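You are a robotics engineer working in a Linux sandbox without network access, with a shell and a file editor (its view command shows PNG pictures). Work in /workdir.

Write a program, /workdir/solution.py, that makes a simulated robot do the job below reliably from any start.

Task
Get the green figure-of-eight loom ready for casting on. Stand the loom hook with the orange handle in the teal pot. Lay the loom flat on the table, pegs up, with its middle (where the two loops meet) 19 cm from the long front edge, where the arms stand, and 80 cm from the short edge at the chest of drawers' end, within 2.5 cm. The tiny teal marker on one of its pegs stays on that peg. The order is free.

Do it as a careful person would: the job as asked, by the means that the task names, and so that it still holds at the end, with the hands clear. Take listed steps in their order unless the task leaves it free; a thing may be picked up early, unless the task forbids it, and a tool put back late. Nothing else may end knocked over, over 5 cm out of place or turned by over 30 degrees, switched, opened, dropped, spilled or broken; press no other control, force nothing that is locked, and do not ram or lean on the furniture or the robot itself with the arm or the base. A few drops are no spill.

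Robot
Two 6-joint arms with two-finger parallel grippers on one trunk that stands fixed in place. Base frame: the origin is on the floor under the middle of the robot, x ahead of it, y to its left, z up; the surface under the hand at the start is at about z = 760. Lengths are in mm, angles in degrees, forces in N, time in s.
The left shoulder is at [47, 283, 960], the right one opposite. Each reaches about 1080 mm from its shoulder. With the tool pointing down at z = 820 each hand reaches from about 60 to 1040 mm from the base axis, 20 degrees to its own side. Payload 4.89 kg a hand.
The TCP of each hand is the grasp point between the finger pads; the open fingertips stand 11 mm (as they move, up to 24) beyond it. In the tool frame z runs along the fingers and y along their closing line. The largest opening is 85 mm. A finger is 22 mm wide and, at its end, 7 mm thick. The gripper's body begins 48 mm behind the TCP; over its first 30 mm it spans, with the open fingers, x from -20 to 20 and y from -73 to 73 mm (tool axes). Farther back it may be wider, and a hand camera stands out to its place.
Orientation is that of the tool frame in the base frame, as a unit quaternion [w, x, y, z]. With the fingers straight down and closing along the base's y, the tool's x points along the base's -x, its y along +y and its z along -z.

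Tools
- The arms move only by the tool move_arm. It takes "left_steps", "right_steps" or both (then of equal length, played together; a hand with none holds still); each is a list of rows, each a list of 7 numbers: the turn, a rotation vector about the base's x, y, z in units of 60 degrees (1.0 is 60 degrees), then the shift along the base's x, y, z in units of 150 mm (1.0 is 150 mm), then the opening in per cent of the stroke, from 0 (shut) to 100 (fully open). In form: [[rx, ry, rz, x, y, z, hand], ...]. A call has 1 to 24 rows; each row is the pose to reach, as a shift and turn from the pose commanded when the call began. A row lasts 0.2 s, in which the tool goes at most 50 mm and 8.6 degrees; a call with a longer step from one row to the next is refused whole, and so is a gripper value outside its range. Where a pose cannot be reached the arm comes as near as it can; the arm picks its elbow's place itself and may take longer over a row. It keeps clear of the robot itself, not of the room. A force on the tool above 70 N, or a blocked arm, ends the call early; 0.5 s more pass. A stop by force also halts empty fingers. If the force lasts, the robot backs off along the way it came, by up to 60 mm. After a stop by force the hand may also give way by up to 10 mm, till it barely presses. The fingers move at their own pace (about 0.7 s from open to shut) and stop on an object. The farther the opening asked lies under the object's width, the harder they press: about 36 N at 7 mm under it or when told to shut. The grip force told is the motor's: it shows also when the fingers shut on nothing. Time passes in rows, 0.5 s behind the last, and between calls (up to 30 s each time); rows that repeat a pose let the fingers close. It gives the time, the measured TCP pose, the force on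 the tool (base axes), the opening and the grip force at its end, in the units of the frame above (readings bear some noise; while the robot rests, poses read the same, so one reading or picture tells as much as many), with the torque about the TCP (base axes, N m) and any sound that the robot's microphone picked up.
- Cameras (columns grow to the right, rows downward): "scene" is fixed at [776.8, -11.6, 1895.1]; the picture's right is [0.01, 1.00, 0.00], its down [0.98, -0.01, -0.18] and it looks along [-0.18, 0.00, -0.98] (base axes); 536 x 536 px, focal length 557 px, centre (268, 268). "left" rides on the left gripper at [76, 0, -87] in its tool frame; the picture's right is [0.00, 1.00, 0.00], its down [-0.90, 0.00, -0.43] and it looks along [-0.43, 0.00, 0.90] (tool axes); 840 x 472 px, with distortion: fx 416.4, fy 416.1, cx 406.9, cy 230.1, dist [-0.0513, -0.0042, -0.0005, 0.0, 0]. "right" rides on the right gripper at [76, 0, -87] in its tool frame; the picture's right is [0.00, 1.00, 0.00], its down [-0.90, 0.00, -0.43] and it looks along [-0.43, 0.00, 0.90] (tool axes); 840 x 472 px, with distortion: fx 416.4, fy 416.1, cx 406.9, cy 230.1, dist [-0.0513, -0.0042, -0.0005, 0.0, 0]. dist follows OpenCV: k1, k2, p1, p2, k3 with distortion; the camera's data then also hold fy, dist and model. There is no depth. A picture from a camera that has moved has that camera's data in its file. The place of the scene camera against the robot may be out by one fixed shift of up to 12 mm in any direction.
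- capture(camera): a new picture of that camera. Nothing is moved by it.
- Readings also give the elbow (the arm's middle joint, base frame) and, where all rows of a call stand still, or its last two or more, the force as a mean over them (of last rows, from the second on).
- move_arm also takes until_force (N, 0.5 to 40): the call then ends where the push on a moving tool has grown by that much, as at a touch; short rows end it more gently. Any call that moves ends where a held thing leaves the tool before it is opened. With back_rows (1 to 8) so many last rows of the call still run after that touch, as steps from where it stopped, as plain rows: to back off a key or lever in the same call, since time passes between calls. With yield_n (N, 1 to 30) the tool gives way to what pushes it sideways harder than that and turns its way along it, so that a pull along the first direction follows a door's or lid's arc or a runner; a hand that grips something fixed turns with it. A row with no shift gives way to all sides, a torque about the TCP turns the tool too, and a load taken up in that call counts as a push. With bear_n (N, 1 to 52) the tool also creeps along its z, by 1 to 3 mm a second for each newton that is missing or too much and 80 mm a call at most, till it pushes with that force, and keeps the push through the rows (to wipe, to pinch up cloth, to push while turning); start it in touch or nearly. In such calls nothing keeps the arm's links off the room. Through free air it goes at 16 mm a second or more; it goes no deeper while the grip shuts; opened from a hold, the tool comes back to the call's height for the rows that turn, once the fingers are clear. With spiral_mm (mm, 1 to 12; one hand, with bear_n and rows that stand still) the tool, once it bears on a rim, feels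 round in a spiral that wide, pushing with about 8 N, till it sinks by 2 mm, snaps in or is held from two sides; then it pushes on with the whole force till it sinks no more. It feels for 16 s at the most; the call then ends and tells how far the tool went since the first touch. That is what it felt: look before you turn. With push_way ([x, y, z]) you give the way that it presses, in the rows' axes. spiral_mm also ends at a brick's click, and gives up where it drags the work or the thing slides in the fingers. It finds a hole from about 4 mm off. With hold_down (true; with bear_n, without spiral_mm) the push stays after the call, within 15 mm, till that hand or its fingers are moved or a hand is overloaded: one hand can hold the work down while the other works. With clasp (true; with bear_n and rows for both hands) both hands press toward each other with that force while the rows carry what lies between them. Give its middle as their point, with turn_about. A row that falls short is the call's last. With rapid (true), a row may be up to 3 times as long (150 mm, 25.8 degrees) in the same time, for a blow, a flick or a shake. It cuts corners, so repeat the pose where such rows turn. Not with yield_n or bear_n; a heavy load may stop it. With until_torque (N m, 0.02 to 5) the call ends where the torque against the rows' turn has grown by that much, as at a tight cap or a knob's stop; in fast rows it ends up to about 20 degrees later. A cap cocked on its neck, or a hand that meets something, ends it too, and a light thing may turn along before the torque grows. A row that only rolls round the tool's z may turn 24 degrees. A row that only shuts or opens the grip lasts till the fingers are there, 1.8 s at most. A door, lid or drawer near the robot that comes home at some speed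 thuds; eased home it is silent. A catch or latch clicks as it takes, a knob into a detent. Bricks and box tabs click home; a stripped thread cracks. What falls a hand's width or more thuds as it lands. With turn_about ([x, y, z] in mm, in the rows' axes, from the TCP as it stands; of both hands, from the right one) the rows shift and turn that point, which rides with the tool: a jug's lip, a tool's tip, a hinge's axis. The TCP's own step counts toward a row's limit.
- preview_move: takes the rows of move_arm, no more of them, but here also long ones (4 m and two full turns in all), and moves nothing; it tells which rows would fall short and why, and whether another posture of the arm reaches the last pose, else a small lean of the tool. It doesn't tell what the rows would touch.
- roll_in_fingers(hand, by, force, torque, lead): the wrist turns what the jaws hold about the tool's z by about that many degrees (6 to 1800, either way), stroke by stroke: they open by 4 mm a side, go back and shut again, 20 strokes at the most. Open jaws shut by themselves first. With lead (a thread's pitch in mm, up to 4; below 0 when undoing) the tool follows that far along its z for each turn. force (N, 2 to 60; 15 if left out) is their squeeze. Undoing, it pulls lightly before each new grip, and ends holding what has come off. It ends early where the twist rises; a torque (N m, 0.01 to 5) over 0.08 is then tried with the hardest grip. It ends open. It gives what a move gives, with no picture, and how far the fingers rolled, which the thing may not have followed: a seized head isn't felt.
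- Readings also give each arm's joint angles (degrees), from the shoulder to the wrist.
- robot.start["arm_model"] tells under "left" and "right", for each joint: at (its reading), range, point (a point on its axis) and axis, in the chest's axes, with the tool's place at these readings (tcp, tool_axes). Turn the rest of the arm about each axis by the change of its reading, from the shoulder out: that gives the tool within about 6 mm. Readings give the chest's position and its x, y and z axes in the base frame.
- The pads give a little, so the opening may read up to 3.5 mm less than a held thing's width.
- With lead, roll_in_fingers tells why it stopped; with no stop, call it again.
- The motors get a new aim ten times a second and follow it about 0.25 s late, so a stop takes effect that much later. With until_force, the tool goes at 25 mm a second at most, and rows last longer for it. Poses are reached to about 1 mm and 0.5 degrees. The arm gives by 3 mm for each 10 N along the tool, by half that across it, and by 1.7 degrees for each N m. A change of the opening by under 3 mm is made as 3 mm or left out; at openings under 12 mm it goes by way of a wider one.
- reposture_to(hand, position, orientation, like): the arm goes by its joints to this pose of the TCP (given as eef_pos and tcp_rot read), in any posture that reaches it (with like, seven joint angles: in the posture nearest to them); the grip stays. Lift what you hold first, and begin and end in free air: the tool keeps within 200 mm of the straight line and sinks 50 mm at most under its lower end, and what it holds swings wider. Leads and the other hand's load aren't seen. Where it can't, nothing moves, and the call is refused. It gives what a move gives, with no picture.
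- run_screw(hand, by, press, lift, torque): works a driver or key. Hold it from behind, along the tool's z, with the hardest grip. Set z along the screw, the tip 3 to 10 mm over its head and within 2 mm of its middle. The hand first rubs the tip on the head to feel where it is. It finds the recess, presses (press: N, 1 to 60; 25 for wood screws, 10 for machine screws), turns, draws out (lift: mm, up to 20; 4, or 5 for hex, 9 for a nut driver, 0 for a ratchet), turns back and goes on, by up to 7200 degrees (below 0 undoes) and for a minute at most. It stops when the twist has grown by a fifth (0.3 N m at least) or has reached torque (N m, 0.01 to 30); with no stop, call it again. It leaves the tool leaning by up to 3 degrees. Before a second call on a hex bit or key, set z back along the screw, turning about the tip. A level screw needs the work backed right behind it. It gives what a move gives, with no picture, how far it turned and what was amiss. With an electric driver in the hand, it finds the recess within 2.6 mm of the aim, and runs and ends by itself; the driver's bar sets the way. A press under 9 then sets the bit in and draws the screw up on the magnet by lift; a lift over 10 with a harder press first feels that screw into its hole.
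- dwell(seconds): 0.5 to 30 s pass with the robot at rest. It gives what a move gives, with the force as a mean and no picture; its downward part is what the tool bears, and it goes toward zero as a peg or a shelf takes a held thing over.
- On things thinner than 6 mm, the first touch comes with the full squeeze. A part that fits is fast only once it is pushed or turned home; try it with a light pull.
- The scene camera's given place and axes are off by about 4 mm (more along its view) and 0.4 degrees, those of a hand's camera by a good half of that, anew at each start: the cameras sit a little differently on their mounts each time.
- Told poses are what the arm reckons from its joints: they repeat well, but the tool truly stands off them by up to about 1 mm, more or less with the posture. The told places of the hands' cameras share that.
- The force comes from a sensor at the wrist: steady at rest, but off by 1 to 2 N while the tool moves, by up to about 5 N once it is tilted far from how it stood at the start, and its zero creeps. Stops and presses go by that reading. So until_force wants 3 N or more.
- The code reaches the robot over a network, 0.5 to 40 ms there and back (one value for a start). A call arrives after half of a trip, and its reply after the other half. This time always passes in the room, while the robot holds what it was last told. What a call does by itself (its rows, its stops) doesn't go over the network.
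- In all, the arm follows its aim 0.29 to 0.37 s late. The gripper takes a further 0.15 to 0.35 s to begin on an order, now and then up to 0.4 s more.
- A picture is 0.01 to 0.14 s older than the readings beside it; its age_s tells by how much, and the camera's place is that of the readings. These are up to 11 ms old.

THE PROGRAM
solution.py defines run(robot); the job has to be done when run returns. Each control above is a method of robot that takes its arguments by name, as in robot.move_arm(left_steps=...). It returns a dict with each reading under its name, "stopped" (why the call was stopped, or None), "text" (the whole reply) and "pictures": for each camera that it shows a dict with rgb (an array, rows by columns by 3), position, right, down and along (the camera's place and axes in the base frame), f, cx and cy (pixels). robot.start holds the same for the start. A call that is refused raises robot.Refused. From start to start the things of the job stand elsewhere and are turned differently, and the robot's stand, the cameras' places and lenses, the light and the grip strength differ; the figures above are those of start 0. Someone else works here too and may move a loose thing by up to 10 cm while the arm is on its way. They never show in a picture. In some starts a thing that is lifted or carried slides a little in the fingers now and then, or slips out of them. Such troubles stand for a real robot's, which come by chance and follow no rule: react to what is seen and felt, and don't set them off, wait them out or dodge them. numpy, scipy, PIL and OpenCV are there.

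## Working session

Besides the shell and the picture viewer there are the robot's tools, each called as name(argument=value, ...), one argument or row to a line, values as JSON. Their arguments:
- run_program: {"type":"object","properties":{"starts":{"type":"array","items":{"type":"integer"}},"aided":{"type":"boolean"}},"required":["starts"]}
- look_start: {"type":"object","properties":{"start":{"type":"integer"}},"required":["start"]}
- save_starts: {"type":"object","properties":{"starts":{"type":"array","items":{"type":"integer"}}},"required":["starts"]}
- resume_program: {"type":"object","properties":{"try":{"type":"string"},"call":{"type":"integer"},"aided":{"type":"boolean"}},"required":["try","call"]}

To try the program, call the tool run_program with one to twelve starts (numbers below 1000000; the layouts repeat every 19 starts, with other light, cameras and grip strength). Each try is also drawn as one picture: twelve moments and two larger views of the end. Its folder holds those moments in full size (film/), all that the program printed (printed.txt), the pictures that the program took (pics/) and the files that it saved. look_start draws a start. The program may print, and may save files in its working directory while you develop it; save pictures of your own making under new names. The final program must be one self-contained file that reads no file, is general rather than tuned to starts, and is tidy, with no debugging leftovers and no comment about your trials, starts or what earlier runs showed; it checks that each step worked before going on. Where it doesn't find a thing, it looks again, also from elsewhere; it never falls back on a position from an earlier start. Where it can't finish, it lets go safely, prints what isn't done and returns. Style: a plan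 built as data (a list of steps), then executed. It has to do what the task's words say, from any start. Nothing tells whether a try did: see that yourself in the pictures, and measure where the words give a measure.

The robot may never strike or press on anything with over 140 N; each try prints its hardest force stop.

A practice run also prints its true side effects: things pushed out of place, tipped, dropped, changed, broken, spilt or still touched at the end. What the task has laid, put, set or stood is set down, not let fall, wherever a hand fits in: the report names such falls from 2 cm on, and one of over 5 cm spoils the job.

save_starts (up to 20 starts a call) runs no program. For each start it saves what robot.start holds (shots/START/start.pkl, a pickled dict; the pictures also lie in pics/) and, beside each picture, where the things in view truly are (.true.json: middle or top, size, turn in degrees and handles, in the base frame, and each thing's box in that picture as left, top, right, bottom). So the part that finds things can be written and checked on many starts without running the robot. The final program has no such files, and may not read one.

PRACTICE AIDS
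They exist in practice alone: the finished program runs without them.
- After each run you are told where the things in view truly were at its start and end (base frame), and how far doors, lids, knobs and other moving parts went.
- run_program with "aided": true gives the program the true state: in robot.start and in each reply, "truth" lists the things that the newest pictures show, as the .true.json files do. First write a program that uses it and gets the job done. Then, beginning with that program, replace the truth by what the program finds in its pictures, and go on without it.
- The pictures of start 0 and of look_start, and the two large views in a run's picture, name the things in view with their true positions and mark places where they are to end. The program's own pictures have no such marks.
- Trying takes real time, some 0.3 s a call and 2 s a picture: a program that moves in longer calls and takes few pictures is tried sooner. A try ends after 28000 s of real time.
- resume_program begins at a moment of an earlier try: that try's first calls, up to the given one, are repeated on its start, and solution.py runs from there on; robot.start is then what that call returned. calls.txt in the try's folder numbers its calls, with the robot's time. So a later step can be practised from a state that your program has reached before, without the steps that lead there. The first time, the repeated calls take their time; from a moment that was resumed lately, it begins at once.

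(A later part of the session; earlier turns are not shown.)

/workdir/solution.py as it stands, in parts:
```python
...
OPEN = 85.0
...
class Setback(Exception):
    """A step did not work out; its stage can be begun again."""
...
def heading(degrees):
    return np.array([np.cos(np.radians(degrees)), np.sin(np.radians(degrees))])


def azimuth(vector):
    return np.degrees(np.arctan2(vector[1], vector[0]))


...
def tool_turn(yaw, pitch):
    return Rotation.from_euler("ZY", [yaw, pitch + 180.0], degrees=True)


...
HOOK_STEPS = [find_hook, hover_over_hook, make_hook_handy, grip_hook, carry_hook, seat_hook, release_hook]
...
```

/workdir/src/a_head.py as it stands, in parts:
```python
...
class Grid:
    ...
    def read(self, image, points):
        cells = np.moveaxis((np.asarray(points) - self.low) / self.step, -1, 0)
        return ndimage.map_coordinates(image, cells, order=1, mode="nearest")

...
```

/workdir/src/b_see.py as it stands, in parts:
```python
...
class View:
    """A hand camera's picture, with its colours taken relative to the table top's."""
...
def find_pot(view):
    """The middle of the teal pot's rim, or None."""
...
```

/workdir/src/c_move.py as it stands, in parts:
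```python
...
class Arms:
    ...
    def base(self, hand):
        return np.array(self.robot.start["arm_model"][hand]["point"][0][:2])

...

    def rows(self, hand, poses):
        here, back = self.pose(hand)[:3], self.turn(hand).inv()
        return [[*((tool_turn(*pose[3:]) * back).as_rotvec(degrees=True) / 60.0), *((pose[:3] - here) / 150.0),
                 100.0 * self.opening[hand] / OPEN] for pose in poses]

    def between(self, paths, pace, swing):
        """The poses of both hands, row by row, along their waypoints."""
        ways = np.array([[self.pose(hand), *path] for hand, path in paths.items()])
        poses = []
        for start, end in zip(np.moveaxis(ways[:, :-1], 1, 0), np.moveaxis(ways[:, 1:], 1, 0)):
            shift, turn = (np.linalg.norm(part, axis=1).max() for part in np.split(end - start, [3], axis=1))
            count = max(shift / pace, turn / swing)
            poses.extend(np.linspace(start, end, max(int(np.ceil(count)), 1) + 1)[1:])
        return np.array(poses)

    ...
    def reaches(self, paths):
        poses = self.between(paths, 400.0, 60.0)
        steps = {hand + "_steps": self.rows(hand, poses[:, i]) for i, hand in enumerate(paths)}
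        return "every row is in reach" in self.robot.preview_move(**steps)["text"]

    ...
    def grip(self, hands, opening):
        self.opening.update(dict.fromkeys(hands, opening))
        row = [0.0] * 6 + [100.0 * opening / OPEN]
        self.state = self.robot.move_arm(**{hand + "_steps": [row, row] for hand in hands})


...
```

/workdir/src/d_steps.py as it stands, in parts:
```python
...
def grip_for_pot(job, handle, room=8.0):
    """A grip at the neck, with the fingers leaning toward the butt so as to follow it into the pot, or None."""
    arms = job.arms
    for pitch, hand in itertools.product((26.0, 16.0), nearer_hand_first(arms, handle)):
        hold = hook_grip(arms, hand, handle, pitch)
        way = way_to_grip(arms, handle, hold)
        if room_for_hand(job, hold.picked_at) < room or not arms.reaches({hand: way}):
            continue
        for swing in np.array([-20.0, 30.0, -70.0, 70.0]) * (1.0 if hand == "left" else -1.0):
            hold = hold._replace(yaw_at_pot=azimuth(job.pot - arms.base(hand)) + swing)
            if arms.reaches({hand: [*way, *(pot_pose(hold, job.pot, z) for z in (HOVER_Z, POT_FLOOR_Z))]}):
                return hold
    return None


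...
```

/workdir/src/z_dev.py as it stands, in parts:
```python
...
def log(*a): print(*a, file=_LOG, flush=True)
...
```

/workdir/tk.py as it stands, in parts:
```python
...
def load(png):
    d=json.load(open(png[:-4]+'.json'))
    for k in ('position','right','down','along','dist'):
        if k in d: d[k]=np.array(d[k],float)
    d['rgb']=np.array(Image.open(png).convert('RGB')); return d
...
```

```bash
cd /workdir && awk '/== find_hook/{f=1} f' runs/010_start36/log.txt | grep -v "shaft\|capture\|^   -> None" | cut -c1-190 | awk '!(/preview/ && n++>8)' | head -150
```

```text
== find_hook t 100.3
   #11 t104.2 l[ 429.3  660.4 1169.8] w85.2 F[-0.4  0.  -0.7] r[ 429.5 -224.8  995.4] w85.2 F[-0.2 -0.2 -0.2]   
== hover_over_hook t 104.2
   #13 t105.5 l[ 430.6  659.8 1169.6] w85.2 F[-0.5 -0.7 -0.2]   
    grip_for_pot None
    any_grip ('right', array([ 463.9, -190.2,  787.2,   51.8,   26. ]), None, 'room', np.float64(44.9))
   #15 t108.3 l[ 430.3  659.8 1170.7] w85.2 F[-0.4 -0.1 -0.5] r[ 498.8 -250.6  883.7] w85.2 F[ 0.  -0.1  0.1]   
   #17 t109.4 r[ 447.8 -210.8  883.6] w85.2 F[ 0.4 -0.1  0.1]   
   tri [ 468.7 -185.   761.4]
   tri [ 409.7 -260.1  760.4]
    grip_for_pot None
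    any_grip ('right', array([ 464. , -191. ,  787.2,   51.8,   26. ]), None, 'room', np.float64(45.5))
== make_hook_handy t 109.4
   #20 t110.8 r[ 463.6 -190.3  899.5] w85.2 F[-0.1 -0.5 -0.2]   
   #21 t112.4 r[ 463.7 -190.4  899.4] w37.9 F[-0.2 -0.3 -0.3]   
   #22 t117.5 r[ 463.7 -191.2  793.2] w37.9 F[-0.3 -0.4  0.3] 5.0  
   #23 t120.8 r[ 464.  -191.2  785.1] w37.9 F[ 0.  -0.5  0.4] 4.0 stopped in row 14 (right hand): the force on the tool changed by as much as was asked; the commanded pose now lies on the ro
   #24 t121.6 r[ 464.  -191.2  787. ] w37.9 F[ 0.4 -0.2  0. ]   
   #25 t123.3 r[ 464.  -191.2  787.1] w13.2 F[ 0.1 -0.5  0.2]   
   #26 t124.7 r[ 463.8 -191.2  809.1] w13.2 F[-0.1 -0.3 -0.3]   
    grip_for_pot None
    grip_for_pot None
   #30 preview ['right_steps'] right hand would fall short: row 5, 6, 7, 8 (row 5: joint 6 at its end (1 is at the shoulder); short by 6.0 mm and 53.0 degrees; another posture of the arm rea
   #31 preview ['left_steps'] left hand would fall short: row 4, 5, 6, 7 (row 4: the arm would meet the other arm; short by 253.0 mm and 34.0 degrees; no clear posture reaches the last pose 
   #32 preview ['right_steps'] right hand would fall short: row 5, 6, 7, 8 (row 5: joint 6 at its end (1 is at the shoulder); short by 6.0 mm and 53.0 degrees; another posture of the arm rea
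   #33 preview ['left_steps'] left hand would fall short: row 4, 5, 6, 7 (row 4: the arm would meet the other arm; short by 253.0 mm and 34.0 degrees; no clear posture reaches the last pose 
    grip_for_pot None
    grip_for_pot None
    grip_for_pot None
    grip_for_pot None
   #38 preview ['right_steps'] right hand would fall short: row 5, 6, 7, 8 (row 5: joint 6 at its end (1 is at the shoulder); short by 7.0 mm and 56.0 degrees; another posture of the arm rea
   #39 preview ['left_steps'] left hand would fall short: row 4, 5, 6, 7 (row 4: the arm would meet the other arm; short by 278.0 mm and 37.0 degrees; no clear posture reaches the last pose 
   #40 preview ['right_steps'] right hand would fall short: row 5, 6, 7, 8 (row 5: joint 6 at its end (1 is at the shoulder); short by 7.0 mm and 56.0 degrees; another posture of the arm rea
   #41 preview ['left_steps'] left hand would fall short: row 4, 5, 6, 7 (row 4: the arm would meet the other arm; short by 278.0 mm and 37.0 degrees; no clear posture reaches the last pose 
    grip_for_pot None
   #43 preview ['right_steps'] right hand would fall short: row 5, 6, 7, 8 (row 5: joint 6 at its end (1 is at the shoulder); short by 8.0 mm and 58.0 degrees; another posture of the arm rea
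    grip_for_pot None
    grip_for_pot None
    grip_for_pot None
    grip_for_pot None
    grip_for_pot None
    grip_for_pot None
    grip_for_pot None
    grip_for_pot None
   !! Setback('there is no free place for the hook near by')
   #82 t127.1 r[ 463.9 -191.1  792.6] w13.2 F[-0.2 -0.1 -0.2] 4.0  
   #83 t129.8 r[ 464.  -191.   787.1] w13.2 F[-0.3  0.   0.6] 3.0 stopped in row 11 (right hand): the force on the tool changed by as much as was asked; the commanded pose now lies on the ro
   #84 t131.2 r[ 464.  -191.1  787.1] w25.9 F[-0.2 -0.2  0.4]   
    put_hook_down None
   #85 t132.9 r[ 464.3 -190.9  970.2] w25.9 F[-0.3 -0.4  0. ]   
   #86 t134.7 r[ 464.4 -190.7  970.1] w85.2 F[-0.3 -0.7 -0.1]   
== hook_in_pot t 134.7
   #88 t137.4 r[ 324.8 -241.4 1044.8] w85.2 F[ 0.8 -0.1 -0.1]   
   pot [ 363.  -212.5]
   -> False goal [503.3 151.9] loom [505.7 149.5  89.8] place None pot [ 363.  -212.5] handle [ 467.5 -186.5  765.5  409.6 -260.1  765.5] hold ('right', array([71.1,  0. , 58.8]), np.float64
== find_hook t 137.4
   #91 t139.3 r[ 421.4 -223.5  994.5] w85.2 F[ 0.2 -0.3 -0.6]   
== hover_over_hook t 139.3
   #93 t140.6 l[ 430.4  659.8 1169.8] w85.2 F[ 0.3  0.  -0.5]   
    grip_for_pot None
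    any_grip ('right', array([ 463.4, -189.9,  787.2,   52. ,   26. ]), None, 'room', np.float64(32.7))
   #95 t143.5 l[ 430.2  659.8 1169.9] w85.2 F[-0.5  0.3 -0.4] r[ 499.1 -249.9  884.5] w85.2 F[ 0.  -0.3  0.3]   
   #97 t144.6 r[ 447.  -211.   883.7] w85.2 F[ 0.4 -0.4  0.1]   
   tri [ 468.3 -184.6  761.4]
   tri [ 409.3 -260.1  760.2]
    grip_for_pot None
    any_grip ('right', array([ 463.5, -190.6,  787.2,   52. ,   26. ]), None, 'room', np.float64(32.6))
== make_hook_handy t 144.6
   #100 t145.9 r[ 463.3 -190.3  899.8] w85.2 F[-0.2 -0.6 -0.1]   
   #101 t147.5 r[ 463.2 -190.4  899.7] w37.9 F[-0.2 -0.9  0.3]   
   #102 t152.6 r[ 463.7 -190.3  792.5] w37.9 F[0.1 0.  0.2] 5.0  
   #103 t155.5 r[ 464.2 -190.5  785.2] w37.9 F[-0.3 -0.6  0.8] 4.0 stopped in row 12 (right hand): the force on the tool changed by as much as was asked; the commanded pose now lies on the r
   #104 t156.3 r[ 464.  -190.5  787.2] w37.9 F[-0.1 -0.3  0.2]   
   #105 t158.0 r[ 464.  -190.5  787.2] w13.2 F[-0.4 -0.3  0.1]   
   #106 t159.4 r[ 463.8 -190.4  809. ] w13.2 F[-0.2 -0.5  0.1]   
    grip_for_pot None
    grip_for_pot ('right', array([ 478.7, -279.4,  787.2, -128. ,   26. ]), np.float64(104.40406407056435), 'room', np.float64(27.7))
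   #113 t161.8 r[ 529.4 -214.8  832.3] w0.0 F[-0.3  0.1  0.5]  stopped in row 7 (right hand): the held thing left the tool; the commanded pose is now the measured one 
   !! Setback('a move was stopped: stopped in row 7 (right hand): the held thing left the tool; the commanded pose is now the measured one')
   #114 t163.4 r[ 529.4 -214.7  832.3] w25.9 F[-0.5 -0.3  0.5]   
   #115 t164.9 r[ 529.4 -214.9  970.1] w25.9 F[-0.4 -0.7  0. ]   
   #116 t166.5 r[ 529.6 -214.8  970.2] w85.2 F[-0.5 -0.6  0.1]   
== hook_in_pot t 166.5
   #118 t169.2 r[ 333.4 -212.3 1045.2] w85.2 F[ 0.7 -0.3  0. ]   
   pot [ 363.  -212.5]
   -> False goal [503.3 151.9] loom [505.7 149.5  89.8] place None pot [ 363.  -212.5] handle [ 533.  -210.2  765.5  475.2 -284.2  765.5] hold ('right', array([71.1, -0. , 58.8]), np.float64
== find_hook t 169.2
   #121 t171.3 r[ 487.3 -247.6  994.5] w85.2 F[ 0.   0.  -0.1]   
== hover_over_hook t 171.3
   #123 t172.6 l[ 430.2  659.7 1169.9] w85.2 F[-0.1  0.1 -0.4]   
    grip_for_pot None
    any_grip ('right', array([ 503.3, -200.4,  787.2,   49.6,   26. ]), None, 'room', np.float64(41.0))
   #125 t175.4 l[ 430.2  659.7 1169.9] w85.2 F[-0.5  0.6 -0.3] r[ 536.1 -262.   884.2] w85.2 F[0.3 0.  0.1]   
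   #127 t176.5 r[ 485.4 -220.4  883.7] w85.2 F[ 0.3 -0.3  0.4]   
   tri [ 508.2 -195.9  762.6]
   tri [ 446.4 -268.4  761.5]
    grip_for_pot None
    any_grip ('right', array([ 503.5, -201.4,  787.2,   49.5,   26. ]), None, 'room', np.float64(41.8))
== make_hook_handy t 176.5
   #130 t177.9 r[ 504.  -201.3  899.2] w85.2 F[-0.2 -0.5  0. ]   
   #131 t179.7 r[ 503.8 -201.3  899.4] w38.4 F[-0.4 -0.6  0. ]   
   #132 t184.7 r[ 504.3 -201.4  793. ] w38.4 F[ 0.2 -0.5  0.1] 5.0  
   #133 t187.8 r[ 503.6 -201.2  784.9] w38.4 F[-0.3 -0.5  0.6] 4.0 stopped in row 13 (right hand): the force on the tool changed by as much as was asked; the commanded pose now lies on the r
   #134 t188.7 r[ 503.4 -201.5  787.2] w38.4 F[-0.5 -0.5  0.2]   
   #135 t190.1 r[ 503.4 -201.5  787.2] w13.2 F[-0.4 -0.2  0.4]   
   #136 t191.6 r[ 503.4 -201.3  808.4] w13.2 F[ 0.1 -0.5 -0.3]   
    grip_for_pot ('right', array([ 503.8, -309. ,  787.2, -130.5,   26. ]), np.float64(104.40406407056435), 'room', np.float64(65.0))
   #142 t193.8 r[ 557.  -246.4  832.4] w13.2 F[-0.4 -0.4  0. ]   
   #143 t196.1 r[ 557.6 -246.6  793.4] w13.2 F[-0.1 -0.3  0.2] 4.0  
   #144 t198.8 r[ 557.6 -246.6  787.2] w13.2 F[-0.1 -0.4  0.9] 3.0 stopped in row 11 (right hand): the force on the tool changed by as much as was asked; the commanded pose now lies on the r
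   #145 t200.3 r[ 557.6 -246.6  787.2] w25.9 F[ 0.2 -0.2  0.4]   
    put_hook_down None
    lay_hook_aside None
   #146 t201.9 r[ 557.  -246.   970.4] w25.9 F[-0.3 -0.6  0. ]   
   #147 t203.6 r[ 557.  -246.   970.3] w84.8 F[-0.6 -0.6  0.1]   
   #149 t206.2 r[ 514.1 -278.4  994.4] w84.8 F[ 0.3  0.1 -0.4]   
   #151 t207.5 l[ 429.7  659.4 1170.2] w85.2 F[-0.1  0.  -0.5]   
    grip_for_pot ('right', array([ 503.6, -308.4,  787.2, -130.3,   26. ]), np.float64(104.40406407056435), 'room', np.float64(64.5))
   #156 t212.6 l[ 429.8  660.8 1170.2] w85.2 F[ 0.   0.4 -0.5] r[ 569.9 -330.3  884.1] w84.8 F[0.5 0.  0.2]   
   #158 t213.7 r[ 519.6 -289.   883.6] w84.8 F[ 0.4 -0.5 -0.1]   
   tri [ 562.7 -239.8  761.4]
   tri [ 501.  -313.   760.9]
    grip_for_pot ('right', array([ 505.9, -307.1,  787.2, -130.1,   26. ]), np.float64(-35.59593592943565), 'room', np.float64(65.5))
== grip_hook t 213.7
   #165 t215.2 r[ 506.2 -306.9  899.3] w84.8 F[ 0.1  0.2 -0.6]   
   #166 t217.2 r[ 506.3 -306.9  899.3] w38.4 F[ 0.3  0.4 -0.6]   
   #167 t222.3 r[ 506.  -307.5  793.5] w38.4 F[ 0.3  0.2 -0.3] 5.0  
   #168 t225.7 r[ 505.8 -307.4  785.1] w38.4 F[0.6 0.3 0.2] 4.0 stopped in row 14 (right hand): the force on the tool changed by as much as was asked; the commanded pose now lies on the row'
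   #169 t226.6 r[ 505.8 -306.6  786.6] w38.4 F[ 0.4 -0.2 -0.4]   
   #170 t228.2 r[ 505.7 -306.6  786.7] w12.4 F[ 0.4 -0.2 -0.2]   
   #171 t229.6 r[ 505.5 -306.5  808.9] w12.4 F[ 0.3  0.  -1. ]   
== carry_hook t 229.6
    way_round_loom [ 553.  -248.2]
   #173 t230.9 r[ 510.5 -300.2  833.7] w0.0 F[-0.1 -0.4 -0.7]  stopped in row 4 (right hand): the held thing left the tool; the commanded pose is now the measured one 
   !! Setback('a move was stopped: stopped in row 4 (right hand): the held thing left the tool; the commanded pose is now the measured one')
   #174 t232.6 r[ 510.6 -300.3  833.6] w25.9 F[ 0.  -0.3 -0.8]   
   #175 t234.0 r[ 510.1 -300.2  969.8] w25.9 F[0.3 0.1 0. ]   
   #176 t235.8 r[ 510.  -300.2  970.1] w85.2 F[ 0.1  0.2 -0.1]   
== hook_in_pot t 235.8
   #178 t240.5 r[ 334.1 -212.6 1045.2] w85.2 F[ 0.6 -0.1 -0.6]   
   pot [ 363.  -212.5]
   -> False goal [503.3 151.9] loom [505.7 149.5  89.8] place None pot [ 363.  -212.5] handle [ 567.2 -233.   765.5  506.8 -304.5  765.5] hold ('right', array([71.1,  0. , 58.8]), np.float64
== find_hook t 240.5
   #181 t242.8 r[ 519.8 -269.1  994.1] w85.2 F[-0.2 -0.4 -0.4]   
== hover_over_hook t 242.8
   #183 t244.1 l[ 430.1  660.4 1170.2] w85.2 F[ 0.2 -0.1 -0.5]   
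    grip_for_pot ('right', array([ 504.1, -316.6,  787.2, -126.9,   26. ]), np.float64(104.40406407056435), 'room', np.float64(70.9))
   #188 t249.0 l[ 430.   659.6 1169.9] w85.2 F[0.  0.1 0.1] r[ 571.5 -334.8  884.2] w85.2 F[ 0.5 -0.2 -0.2]   
   #190 t250.1 r[ 519.5 -296.3  883.5] w85.2 F[ 0.4  0.1 -0.5]   
   tri [ 558.7 -244.9  762.8]
```

View /workdir/runs/010_start36/film.png

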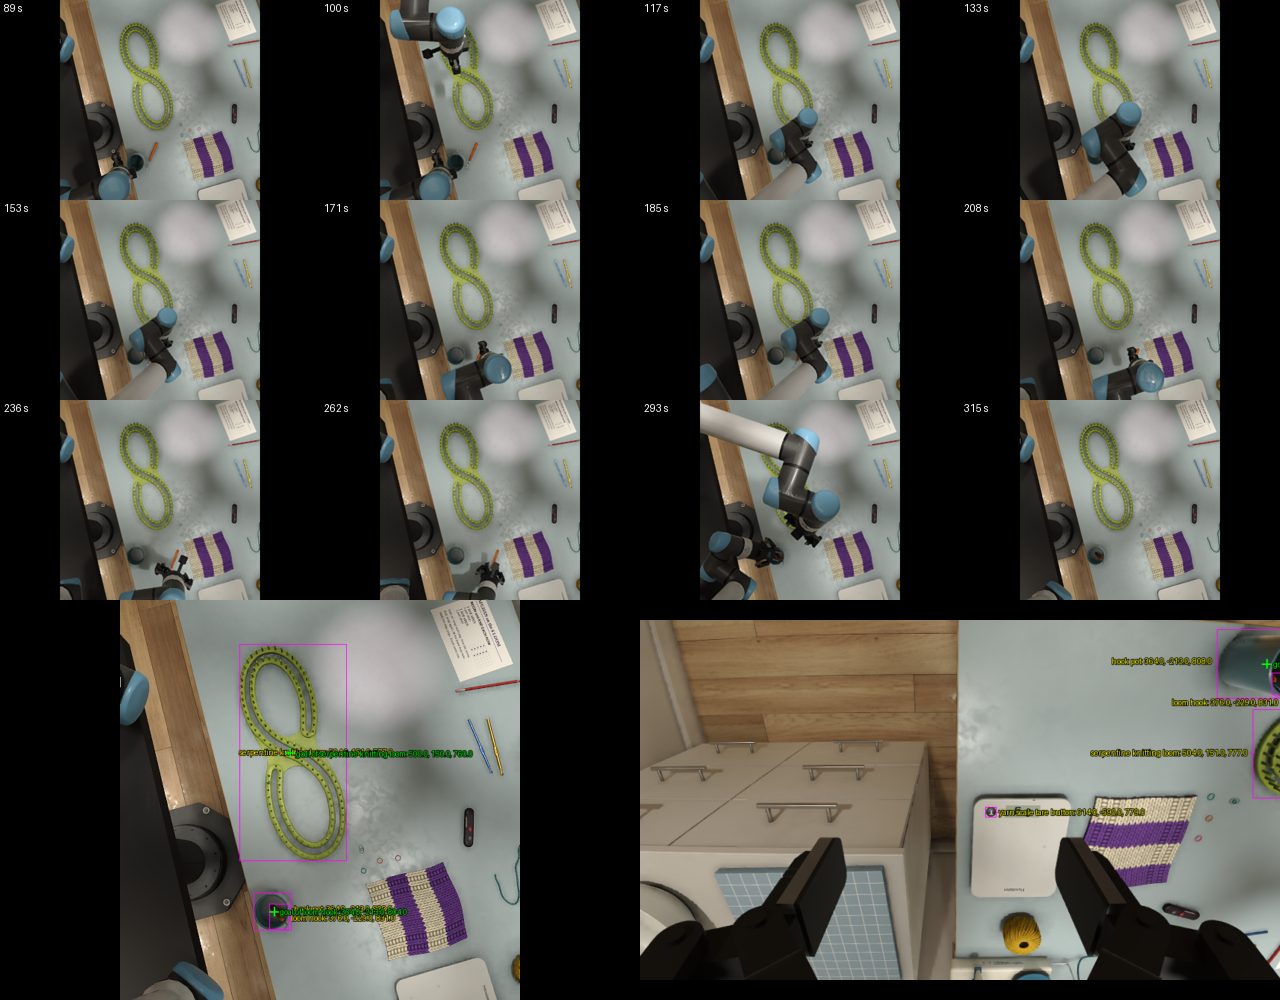

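```bash
cd /workdir && cat > t_pot.py <<'EOF'
import sys, glob, json, numpy as np
from PIL import Image
exec(open('src/a_head.py').read()+open('src/b_see.py').read())
for f in sorted(glob.glob(sys.argv[1]+'/pics/*.png'))[:int(sys.argv[2])]:
    if 'scene' in f: continue
    d=json.load(open(f[:-4]+'.json')); d['rgb']=np.array(Image.open(f).convert('RGB'))
    if 'f' not in d: print(list(d)); break
    print(f.split('/')[-1], np.round(d['position']), find_pot(View(d)))
EOF
python3 t_pot.py runs/010_start36 14; python3 - <<'EOF'
import pickle
st=pickle.load(open('/workdir/shots/0/start.pkl','rb')); print(st['arm_model']['right']['range'], st['arm_model']['right']['at'])
EOF
```

```text
072_right.png [ 259. -240. 1141.] [ 354.  -241.5]
074_left.png [ 356.  661. 1257.] None
075_right.png [ 259. -240. 1141.] [ 353.5 -241.5]
077_left.png [ 470.  230. 1261.] None
078_right.png [ 471. -480. 1262.] [ 355.  -243.5]
082_left.png [ 405.  152. 1170.] None
086_right.png [ 259. -242. 1141.] [ 353.5 -241.5]
089_right.png [ 364. -224. 1092.] [ 355. -241.]
094_right.png [ 460. -299.  982.] None
096_right.png [ 408. -260.  981.] [ 355.  -243.5]
170_right.png [ 259. -241. 1141.] [ 363.  -212.5]
173_right.png [ 356. -222. 1091.] [ 364.  -212.5]
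178_right.png [ 460. -299.  982.] [ 365.5 -214. ]
180_right.png [ 408. -260.  982.] [ 364.5 -213.5]
[[-170.0, 170.0], [-95.0, 112.0], [0.0, 0.0], [2.0, 164.0], [-66.0, 273.0], [-170.0, 170.0], [-175.0, 175.0]] [10.93, 1.48, 0.0, 94.85, 96.33, 89.95, 10.92]
```

```bash
cd /workdir && python3 - <<'EOF'
p='src/c_move.py'; s=open(p).read()
a=s.index('    def rows('); b=s.index('    def between')
s=s[:a]+'''    def rows(self, hand, poses):
        here, back = self.pose(hand)[:3], self.turn(hand).inv()
        rows, last = [], np.zeros(3)
        for pose in poses:
            turn = (tool_turn(*pose[3:]) * back).as_rotvec(degrees=True)
            if np.linalg.norm(turn - last) > 180.0:
                turn *= 1.0 - 360.0 / max(np.linalg.norm(turn), 1.0)
            rows.append([*(turn / 60.0), *((pose[:3] - here) / 150.0), 100.0 * self.opening[hand] / OPEN])
            last = turn
        return rows

'''+s[b:]
open(p,'w').write(s)
p='src/d_steps.py'; s=open(p).read()
old=s[s.index("        for swing in np.array([-20.0"):s.index("            if arms.reaches({hand: [*way, *(pot_pose")]
s=s.replace(old,'''        ahead = azimuth(job.pot - arms.base(hand))
        yaws = ahead + np.array([-20.0, 30.0, -70.0, 70.0]) * (1.0 if hand == "left" else -1.0)
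        for yaw in yaws[np.argsort(abs(yaws - hold.picked_at[3]) + 1.2 * abs(yaws - ahead))]:
            hold = hold._replace(yaw_at_pot=yaw)
''')
open(p,'w').write(s)
EOF
cat > src/y_drop.py <<'EOF'


# ================= development: let the hook go somewhere on its way, once =================
_real_carry = carry_hook
def _drop_carry(job):
    if getattr(job, "dropped", False): return _real_carry(job)
    job.dropped = True
    arms, hand = job.arms, job.hold.hand
    rng = np.random.default_rng(int(abs(np.sum(arms.robot.start["left_eef_pos"]) * 977 + np.sum(arms.robot.start["right_eef_pos"]) * 131)) + DROP_SEED)
    if DROP_MODE == "path":
        got, follow = {}, arms.follow
        arms.follow = lambda paths, **k: got.update(paths)
        _real_carry(job); del arms.follow
        poses = arms.between(got, 22.0, 5.0)[:, 0]
        n = int(rng.uniform(0.45, 1.0) * len(poses))
        arms.follow({hand: list(poses[:n + 1])}, pace=23.0, swing=5.1)
    else:
        for _ in range(40):
            if DROP_MODE == "far":
                place = job.hold.picked_at[:2] + 125.0 * heading(rng.uniform(-30, 40)); yaw = job.hold.picked_at[3] + rng.uniform(-30, 30); z = 795.0
            else:
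                place = job.goal + [rng.uniform(-110, 130), rng.uniform(-300, 150)]; yaw = rng.uniform(-170, 120); z = 835.0
            goal = np.r_[place, z, yaw, 15.0 if DROP_MODE == "far" else 26.0]
            path = [job.hold.picked_at + [0, 0, 60, 0, 0], np.r_[goal[:2], 850.0, goal[3:]], goal]
            if np.linalg.norm(place - job.pot) > 170 and arms.reaches({hand: path}): break
        arms.follow({hand: path}, pace=20.0, swing=5.0)
    log("DROP at", arms.pose(hand)); print("test drop at", arms.pose(hand))
    job.handle = job.handle + np.r_[arms.pose(hand)[:2] - job.hold.picked_at[:2], 0.0]
    arms.grip([hand], 30.0)
    raise Setback("test drop")
HOOK_STEPS[HOOK_STEPS.index(carry_hook)] = _drop_carry
EOF
cat > build.sh <<'EOF'
#!/bin/sh
# build.sh [final | drop MODE SEED]
cd /workdir; cat src/[a-e]_*.py > solution.py
if [ "$1" = drop ]; then printf '\nDROP_MODE, DROP_SEED = "%s", %s\n' "$2" "$3" >> solution.py; cat src/y_drop.py >> solution.py; fi
[ "$1" = final ] || cat src/z_dev.py >> solution.py; python3 -m py_compile solution.py
EOF
./build.sh drop path 1
```

```text
(no output)
```

run_program(
  starts=[40,41,44,45,48,50,52,54],
)

```text
start 40: the program ran to its end; ended at 271 s after 177 calls; force stops 0; side effects: none; picture: runs/011_start40/film.png
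truly, at the start (base frame, mm): loom hook middle [830.0, 186.0, 766.0], turned -90.0 degrees; hook pot middle [383.0, -248.0, 808.0], turned -90.0 degrees; serpentine knitting loom middle [742.0, 150.0, 777.0], turned -90.0 degrees; craft table front top [440.0, 150.0, 760.0], turned -90.0 degrees; ring stitch marker middle [595.0, -185.0, 761.0], turned -90.0 degrees; coil stitch marker middle [605.0, -133.0, 761.0], turned -90.0 degrees; oval stitch marker middle [604.0, -133.0, 761.0], turned -93.0 degrees; ring stitch marker middle [640.0, -172.0, 761.0], turned -60.0 degrees; ring stitch marker middle [685.0, -178.0, 761.0], turned -30.0 degrees; yarn needle middle [658.0, 555.0, 762.0], turned 6.0 degrees; reset key middle [635.0, 612.0, 777.0], slid to -0.0 (shut 0.0, open 1.0); knitted swatch middle [694.0, -313.0, 765.0], its own corners [[590.0, -218.0, 765.0], [592.0, -405.0, 765.0], [790.0, -403.0, 765.0], [787.0, -216.0, 765.0]], 100% lying open; count key middle [650.0, 628.0, 777.0], slid to -0.0 (shut 0.0, open 1.0); row counter middle [660.0, 620.0, 768.0], turned -97.0 degrees
truly, at the end (base frame, mm): loom hook middle [398.0, -262.0, 830.0], turned -42.0 degrees; hook pot middle [383.0, -248.0, 808.0], turned -90.0 degrees; serpentine knitting loom middle [501.0, 148.0, 777.0], turned -108.0 degrees; craft table front top [440.0, 150.0, 760.0], turned -90.0 degrees; yarn scale tare button middle [614.0, -590.0, 779.0], slid to -0.0 (shut 0.0, open 2.0); reset key middle [635.0, 612.0, 777.0], slid to -0.0 (shut 0.0, open 1.0)
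truly, parts that move: reset key slides from 0 (shut) to 1 (open) mm: -0 at the start, -0 to -0 on the way, -0 at the end; count key slides from 0 (shut) to 1 (open) mm: -0 at the start, -0 to -0 on the way, -0 at the end; yarn scale tare button slides from 0 (shut) to 2 (open) mm: -0 at the start, -0 to -0 on the way, -0 at the end; spot key slides from 0 (shut) to 1 (open) mm: -0 at the start, -0 to -0 on the way, -0 at the end; lamp key slides from 0 (shut) to 1 (open) mm: -0 at the start, -0 to -0 on the way, -0 at the end
stand the hook in the pot: a move was stopped: stopped in row 4 (left hand): the held thing left the tool; the commanded pose is now the measured one
stand the hook in the pot: a move was stopped: stopped in row 4 (left hand): the held thing left the tool; the commanded pose is now the measured one
test drop at [ 525.3 -214.9  903.6  -96.2  -17.6]
stand the hook in the pot: test drop
stand the hook in the pot: the hook is not in the hand
Done.

start 41: the program ran to its end; ended at 195 s after 121 calls; force stops 0; side effects: none; picture: runs/011_start41/film.png
truly, at the start (base frame, mm): loom hook middle [780.0, 186.0, 766.0], turned -90.0 degrees; hook pot middle [464.0, -410.0, 808.0], turned -97.0 degrees; serpentine knitting loom middle [692.0, 149.0, 777.0], turned -90.0 degrees; craft table front top [390.0, 150.0, 760.0], turned -90.0 degrees; ring stitch marker middle [635.0, -178.0, 761.0], turned -30.0 degrees; ring stitch marker middle [590.0, -172.0, 761.0], turned -60.0 degrees; ring stitch marker middle [545.0, -185.0, 761.0], turned -90.0 degrees; coil stitch marker middle [555.0, -133.0, 761.0], turned -90.0 degrees; oval stitch marker middle [554.0, -133.0, 761.0], turned -93.0 degrees; knitted swatch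 middle [643.0, -313.0, 765.0], its own corners [[540.0, -218.0, 765.0], [542.0, -405.0, 765.0], [740.0, -403.0, 765.0], [737.0, -216.0, 765.0]], 100% lying open; spot key middle [815.0, -179.0, 773.0], slid to -0.0 (shut 0.0, open 1.0); lamp key middle [822.0, -158.0, 773.0], slid to -0.0 (shut 0.0, open 1.0); lamp remote middle [823.0, -153.0, 766.0], turned -110.0 degrees; coil stitch marker middle [638.0, 65.0, 772.0], turned -90.0 degrees
truly, at the end (base frame, mm): loom hook middle [480.0, -420.0, 829.0], turned -29.0 degrees; hook pot middle [464.0, -410.0, 808.0], turned -97.0 degrees; serpentine knitting loom middle [450.0, 145.0, 777.0], turned -107.0 degrees; craft table front top [390.0, 150.0, 760.0], turned -90.0 degrees; yarn scale tare button middle [564.0, -590.0, 779.0], slid to -0.0 (shut 0.0, open 2.0); reset key middle [585.0, 611.0, 777.0], slid to -0.0 (shut 0.0, open 1.0); count key middle [600.0, 628.0, 777.0], slid to -0.0 (shut 0.0, open 1.0); row counter middle [610.0, 620.0, 768.0], turned -97.0 degrees; notions box lid middle [608.0, 810.0, 792.0], turned to -0.0 degrees (shut 0.0, open 115.0)
truly, parts that move: spot key slides from 0 (shut) to 1 (open) mm: -0 at the start, -0 to -0 on the way, -0 at the end; lamp key slides from 0 (shut) to 1 (open) mm: -0 at the start, -0 to -0 on the way, -0 at the end; yarn scale tare button slides from 0 (shut) to 2 (open) mm: -0 at the start, -0 to -0 on the way, -0 at the end; count key slides from 0 (shut) to 1 (open) mm: -0 at the start, -0 to -0 on the way, -0 at the end; reset key slides from 0 (shut) to 1 (open) mm: -0 at the start, -0 to -0 on the way, -0 at the end; notions box lid turns from 0 (shut) to 115 (open) degrees: -0 at the start, -0 to -0 on the way, -0 at the end
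lay the loom in its place: a move was stopped: stopped in row 8 (right hand): the held thing left the tool; the commanded pose is now the measured one
lay the loom in its place: a move was stopped: stopped in row 20 (left hand): the held thing left the tool; the commanded pose is now the measured one
test drop at [ 535.4 -257.4  843.4 -100.1    4. ]
stand the hook in the pot: test drop
Done.

start 44: the program ran to its end; ended at 224 s after 140 calls; force stops 0; side effects: none; picture: runs/011_start44/film.png
truly, at the start (base frame, mm): loom hook middle [830.0, 136.0, 766.0], turned -90.0 degrees; hook pot middle [515.0, -230.0, 808.0], turned 101.0 degrees; serpentine knitting loom middle [742.0, 99.0, 777.0], turned -90.0 degrees; craft table front top [440.0, 100.0, 760.0], turned -90.0 degrees; ring stitch marker middle [595.0, -235.0, 761.0], turned -90.0 degrees; ring stitch marker middle [640.0, -222.0, 761.0], turned -60.0 degrees; ring stitch marker middle [685.0, -228.0, 761.0], turned -30.0 degrees; coil stitch marker middle [605.0, -184.0, 761.0], turned -90.0 degrees; oval stitch marker middle [604.0, -183.0, 761.0], turned -93.0 degrees; knitted swatch middle [693.0, -363.0, 765.0], its own corners [[590.0, -268.0, 765.0], [592.0, -455.0, 765.0], [790.0, -453.0, 765.0], [787.0, -266.0, 765.0]], 100% lying open; yarn needle middle [658.0, 505.0, 762.0], turned 6.0 degrees; reset key middle [635.0, 561.0, 777.0], slid to -0.0 (shut 0.0, open 1.0); count key middle [650.0, 578.0, 777.0], slid to -0.0 (shut 0.0, open 1.0); row counter middle [660.0, 570.0, 768.0], turned -97.0 degrees; spot key middle [865.0, -229.0, 773.0], slid to -0.0 (shut 0.0, open 1.0); lamp key middle [872.0, -208.0, 773.0], slid to -0.0 (shut 0.0, open 1.0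)
truly, at the end (base frame, mm): loom hook middle [532.0, -232.0, 831.0], turned -7.0 degrees; hook pot middle [515.0, -230.0, 808.0], turned 101.0 degrees; serpentine knitting loom middle [500.0, 104.0, 777.0], turned -93.0 degrees; craft table front top [440.0, 100.0, 760.0], turned -90.0 degrees; yarn scale tare button middle [614.0, -640.0, 779.0], slid to -0.0 (shut 0.0, open 2.0)
truly, parts that move: reset key slides from 0 (shut) to 1 (open) mm: -0 at the start, -0 to -0 on the way, -0 at the end; count key slides from 0 (shut) to 1 (open) mm: -0 at the start, -0 to -0 on the way, -0 at the end; spot key slides from 0 (shut) to 1 (open) mm: -0 at the start, -0 to -0 on the way, -0 at the end; lamp key slides from 0 (shut) to 1 (open) mm: -0 at the start, -0 to -0 on the way, -0 at the end; yarn scale tare button slides from 0 (shut) to 2 (open) mm: -0 at the start, -0 to -0 on the way, -0 at the end
lay the loom in its place: a move was stopped: stopped in row 12 (left hand): the held thing left the tool; the commanded pose is now the measured one
lay the loom in its place: a move was stopped: stopped in row 14 (left hand): the held thing left the tool; the commanded pose is now the measured one
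test drop at [ 648.  -145.4  865.7 -103.7   -4. ]
stand the hook in the pot: test drop
stand the hook in the pot: the hook is not in the hand
Done.

start 45: the program ran to its end; ended at 233 s after 143 calls; force stops 0; side effects: none; picture: runs/011_start45/film.png
truly, at the start (base frame, mm): loom hook middle [830.0, 186.0, 766.0], turned -90.0 degrees; hook pot middle [374.0, -194.0, 808.0], turned -43.0 degrees; serpentine knitting loom middle [742.0, 149.0, 777.0], turned -90.0 degrees; craft table front top [440.0, 150.0, 760.0], turned -90.0 degrees; yarn needle middle [658.0, 555.0, 762.0], turned 6.0 degrees; reset key middle [635.0, 611.0, 777.0], slid to -0.0 (shut 0.0, open 1.0); ring stitch marker middle [640.0, -172.0, 761.0], turned -60.0 degrees; ring stitch marker middle [595.0, -185.0, 761.0], turned -90.0 degrees; coil stitch marker middle [605.0, -134.0, 761.0], turned -90.0 degrees; oval stitch marker middle [604.0, -133.0, 761.0], turned -93.0 degrees; ring stitch marker middle [685.0, -178.0, 761.0], turned -30.0 degrees; count key middle [650.0, 628.0, 777.0], slid to -0.0 (shut 0.0, open 1.0); row counter middle [660.0, 620.0, 768.0], turned -97.0 degrees; knitted swatch middle [693.0, -313.0, 765.0], its own corners [[590.0, -218.0, 765.0], [592.0, -405.0, 765.0], [790.0, -403.0, 765.0], [787.0, -216.0, 765.0]], 100% lying open; spot key middle [865.0, -179.0, 773.0], slid to -0.0 (shut 0.0, open 1.0); lamp key middle [872.0, -158.0, 773.0], slid to -0.0 (shut 0.0, open 1.0)
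truly, at the end (base frame, mm): loom hook middle [380.0, -213.0, 830.0], turned -83.0 degrees; hook pot middle [374.0, -194.0, 808.0], turned -43.0 degrees; serpentine knitting loom middle [497.0, 156.0, 777.0], turned -107.0 degrees; craft table front top [440.0, 150.0, 760.0], turned -90.0 degrees; yarn scale tare button middle [614.0, -590.0, 779.0], slid to -0.0 (shut 0.0, open 2.0); reset key middle [635.0, 611.0, 777.0], slid to -0.0 (shut 0.0, open 1.0)
truly, parts that move: reset key slides from 0 (shut) to 1 (open) mm: -0 at the start, -0 to -0 on the way, -0 at the end; count key slides from 0 (shut) to 1 (open) mm: -0 at the start, -0 to -0 on the way, -0 at the end; spot key slides from 0 (shut) to 1 (open) mm: -0 at the start, -0 to -0 on the way, -0 at the end; lamp key slides from 0 (shut) to 1 (open) mm: -0 at the start, -0 to -0 on the way, -0 at the end; yarn scale tare button slides from 0 (shut) to 2 (open) mm: -0 at the start, -0 to -0 on the way, -0 at the end
lay the loom in its place: a move was stopped: stopped in row 19 (left hand): the held thing left the tool; the commanded pose is now the measured one
stand the hook in the pot: a move was stopped: stopped in row 5 (left hand): the held thing left the tool; the commanded pose is now the measured one
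stand the hook in the pot: the hook is not in the hand
Done.

start 48: the program ran to its end; ended at 461 s after 337 calls; force stops 0; side effects: loom hook was dropped, not set down; picture: runs/011_start48/film.png
truly, at the start (base frame, mm): loom hook middle [780.0, 136.0, 766.0], turned -90.0 degrees; hook pot middle [358.0, -439.0, 808.0], turned -104.0 degrees; serpentine knitting loom middle [692.0, 99.0, 777.0], turned -90.0 degrees; craft table front top [390.0, 100.0, 760.0], turned -90.0 degrees; coil stitch marker middle [638.0, 15.0, 772.0], turned -90.0 degrees; ring stitch marker middle [635.0, -228.0, 761.0], turned -30.0 degrees; ring stitch marker middle [590.0, -222.0, 761.0], turned -60.0 degrees; ring stitch marker middle [545.0, -235.0, 761.0], turned -90.0 degrees; knitted swatch middle [643.0, -363.0, 765.0], its own corners [[540.0, -268.0, 765.0], [542.0, -455.0, 765.0], [740.0, -453.0, 765.0], [737.0, -266.0, 765.0]], 100% lying open; coil stitch marker middle [555.0, -183.0, 761.0], turned -90.0 degrees; oval stitch marker middle [554.0, -183.0, 761.0], turned -93.0 degrees; spot key middle [815.0, -229.0, 773.0], slid to -0.0 (shut 0.0, open 1.0); lamp key middle [822.0, -208.0, 773.0], slid to -0.0 (shut 0.0, open 1.0); lamp remote middle [823.0, -203.0, 766.0], turned -110.0 degrees; yarn needle middle [608.0, 505.0, 762.0], turned 6.0 degrees
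truly, at the end (base frame, mm): loom hook middle [392.0, -534.0, 765.0], turned -101.0 degrees; hook pot middle [358.0, -439.0, 808.0], turned -104.0 degrees; serpentine knitting loom middle [451.0, 101.0, 777.0], turned -108.0 degrees; craft table front top [390.0, 100.0, 760.0], turned -90.0 degrees; yarn scale tare button middle [564.0, -640.0, 779.0], slid to -0.0 (shut 0.0, open 2.0)
truly, parts that move: spot key slides from 0 (shut) to 1 (open) mm: -0 at the start, -0 to -0 on the way, -0 at the end; lamp key slides from 0 (shut) to 1 (open) mm: -0 at the start, -0 to -0 on the way, -0 at the end; yarn scale tare button slides from 0 (shut) to 2 (open) mm: -0 at the start, -0 to -0 on the way, -0 at the end; reset key slides from 0 (shut) to 1 (open) mm: -0 at the start, -0 to -0 on the way, -0 at the end; count key slides from 0 (shut) to 1 (open) mm: -0 at the start, -0 to -0 on the way, -0 at the end
test drop at [ 409.2 -404.9  977.1  -91.1  -44.3]
stand the hook in the pot: test drop
stand the hook in the pot: the hook could not be lined up with the pot
stand the hook in the pot: the hook could not be lined up with the pot
stand the hook in the pot: the hook could not be lined up with the pot
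stand the hook in the pot: the hook could not be lined up with the pot
stand the hook in the pot: the hook could not be lined up with the pot
stand the hook in the pot: the hook could not be lined up with the pot
stand the hook in the pot: the hook could not be lined up with the pot
Not done: stand the hook in the pot; see that the loom is still in its place

start 50: the program ran to its end; ended at 164 s after 104 calls; force stops 0; side effects: none; picture: runs/011_start50/film.png
truly, at the start (base frame, mm): loom hook middle [830.0, 186.0, 766.0], turned -90.0 degrees; hook pot middle [406.0, -241.0, 808.0], turned 42.0 degrees; serpentine knitting loom middle [742.0, 149.0, 777.0], turned -90.0 degrees; craft table front top [440.0, 150.0, 760.0], turned -90.0 degrees; ring stitch marker middle [595.0, -185.0, 761.0], turned -90.0 degrees; coil stitch marker middle [605.0, -134.0, 761.0], turned -90.0 degrees; oval stitch marker middle [604.0, -133.0, 761.0], turned -93.0 degrees; ring stitch marker middle [640.0, -172.0, 761.0], turned -60.0 degrees; ring stitch marker middle [685.0, -178.0, 761.0], turned -30.0 degrees; knitted swatch middle [693.0, -313.0, 765.0], its own corners [[590.0, -218.0, 765.0], [592.0, -405.0, 765.0], [790.0, -403.0, 765.0], [787.0, -216.0, 765.0]], 100% lying open
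truly, at the end (base frame, mm): loom hook middle [425.0, -250.0, 830.0], turned -44.0 degrees; hook pot middle [406.0, -241.0, 808.0], turned 42.0 degrees; serpentine knitting loom middle [501.0, 152.0, 777.0], turned -107.0 degrees; craft table front top [440.0, 150.0, 760.0], turned -90.0 degrees; yarn scale tare button middle [614.0, -590.0, 779.0], slid to -0.0 (shut 0.0, open 2.0); reset key middle [635.0, 611.0, 777.0], slid to -0.0 (shut 0.0, open 1.0)
truly, parts that move: yarn scale tare button slides from 0 (shut) to 2 (open) mm: -0 at the start, -0 to -0 on the way, -0 at the end; spot key slides from 0 (shut) to 1 (open) mm: -0 at the start, -0 to -0 on the way, -0 at the end; lamp key slides from 0 (shut) to 1 (open) mm: -0 at the start, -0 to -0 on the way, -0 at the end; reset key slides from 0 (shut) to 1 (open) mm: -0 at the start, -0 to -0 on the way, -0 at the end; count key slides from 0 (shut) to 1 (open) mm: -0 at the start, -0 to -0 on the way, -0 at the end
test drop at [ 569.2 -182.1  879.6  -99.6   -9.1]
stand the hook in the pot: test drop
Done.

start 52: the program ran to its end; ended at 204 s after 134 calls; force stops 0; side effects: none; picture: runs/011_start52/film.png
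truly, at the start (base frame, mm): loom hook middle [880.0, 186.0, 766.0], turned -90.0 degrees; hook pot middle [515.0, -442.0, 808.0], turned -179.0 degrees; serpentine knitting loom middle [792.0, 150.0, 777.0], turned -90.0 degrees; craft table front top [490.0, 150.0, 760.0], turned -90.0 degrees; ring stitch marker middle [645.0, -185.0, 761.0], turned -90.0 degrees; oval stitch marker middle [654.0, -133.0, 761.0], turned -93.0 degrees; ring stitch marker middle [690.0, -172.0, 761.0], turned -60.0 degrees; ring stitch marker middle [735.0, -178.0, 761.0], turned -30.0 degrees; knitted swatch middle [744.0, -313.0, 765.0], its own corners [[640.0, -218.0, 765.0], [642.0, -405.0, 765.0], [840.0, -403.0, 765.0], [837.0, -216.0, 765.0]], 100% lying open
truly, at the end (base frame, mm): loom hook middle [527.0, -457.0, 830.0], turned -31.0 degrees; hook pot middle [515.0, -442.0, 808.0], turned -179.0 degrees; serpentine knitting loom middle [553.0, 151.0, 777.0], turned -108.0 degrees; craft table front top [490.0, 150.0, 760.0], turned -90.0 degrees
truly, parts that move: yarn scale tare button slides from 0 (shut) to 2 (open) mm: -0 at the start, -0 to -0 on the way, -0 at the end; count key slides from 0 (shut) to 1 (open) mm: -0 at the start, -0 to -0 on the way, -0 at the end; spot key slides from 0 (shut) to 1 (open) mm: -0 at the start, -0 to -0 on the way, -0 at the end; lamp key slides from 0 (shut) to 1 (open) mm: -0 at the start, -0 to -0 on the way, -0 at the end; reset key slides from 0 (shut) to 1 (open) mm: -0 at the start, -0 to -0 on the way, -0 at the end; winder spindle turns from 0 (shut) to 360 (open) degrees: 0 at the start, 0 to 0 on the way, 0 at the end; top left chest drawer slides from 0 (shut) to 393 (open) mm: 0 at the start, 0 to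 0 on the way, 0 at the end
test drop at [ 553.1 -368.3  977.5  -82.4  -44.4]
stand the hook in the pot: test drop
Done.

start 54: the program ran to its end; ended at 165 s after 102 calls; force stops 0; side effects: none; picture: runs/011_start54/film.png
truly, at the start (base frame, mm): loom hook middle [880.0, 186.0, 766.0], turned -90.0 degrees; hook pot middle [488.0, -228.0, 808.0], turned 5.0 degrees; serpentine knitting loom middle [792.0, 149.0, 777.0], turned -90.0 degrees; craft table front top [490.0, 150.0, 760.0], turned -90.0 degrees; ring stitch marker middle [645.0, -185.0, 761.0], turned -90.0 degrees; coil stitch marker middle [655.0, -134.0, 761.0], turned -90.0 degrees; oval stitch marker middle [654.0, -133.0, 761.0], turned -93.0 degrees; ring stitch marker middle [690.0, -172.0, 761.0], turned -60.0 degrees; ring stitch marker middle [735.0, -178.0, 761.0], turned -30.0 degrees
truly, at the end (base frame, mm): loom hook middle [504.0, -238.0, 831.0], turned -16.0 degrees; hook pot middle [488.0, -228.0, 808.0], turned 5.0 degrees; serpentine knitting loom middle [553.0, 151.0, 777.0], turned -108.0 degrees; craft table front top [490.0, 150.0, 760.0], turned -90.0 degrees
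truly, parts that move: yarn scale tare button slides from 0 (shut) to 2 (open) mm: -0 at the start, -0 to -0 on the way, -0 at the end; spot key slides from 0 (shut) to 1 (open) mm: -0 at the start, -0 to -0 on the way, -0 at the end; lamp key slides from 0 (shut) to 1 (open) mm: -0 at the start, -0 to -0 on the way, -0 at the end; reset key slides from 0 (shut) to 1 (open) mm: -0 at the start, -0 to -0 on the way, -0 at the end; count key slides from 0 (shut) to 1 (open) mm: -0 at the start, -0 to -0 on the way, -0 at the end
test drop at [ 568.8 -189.9  965.7  -78.9  -39.4]
stand the hook in the pot: test drop
Done.
```

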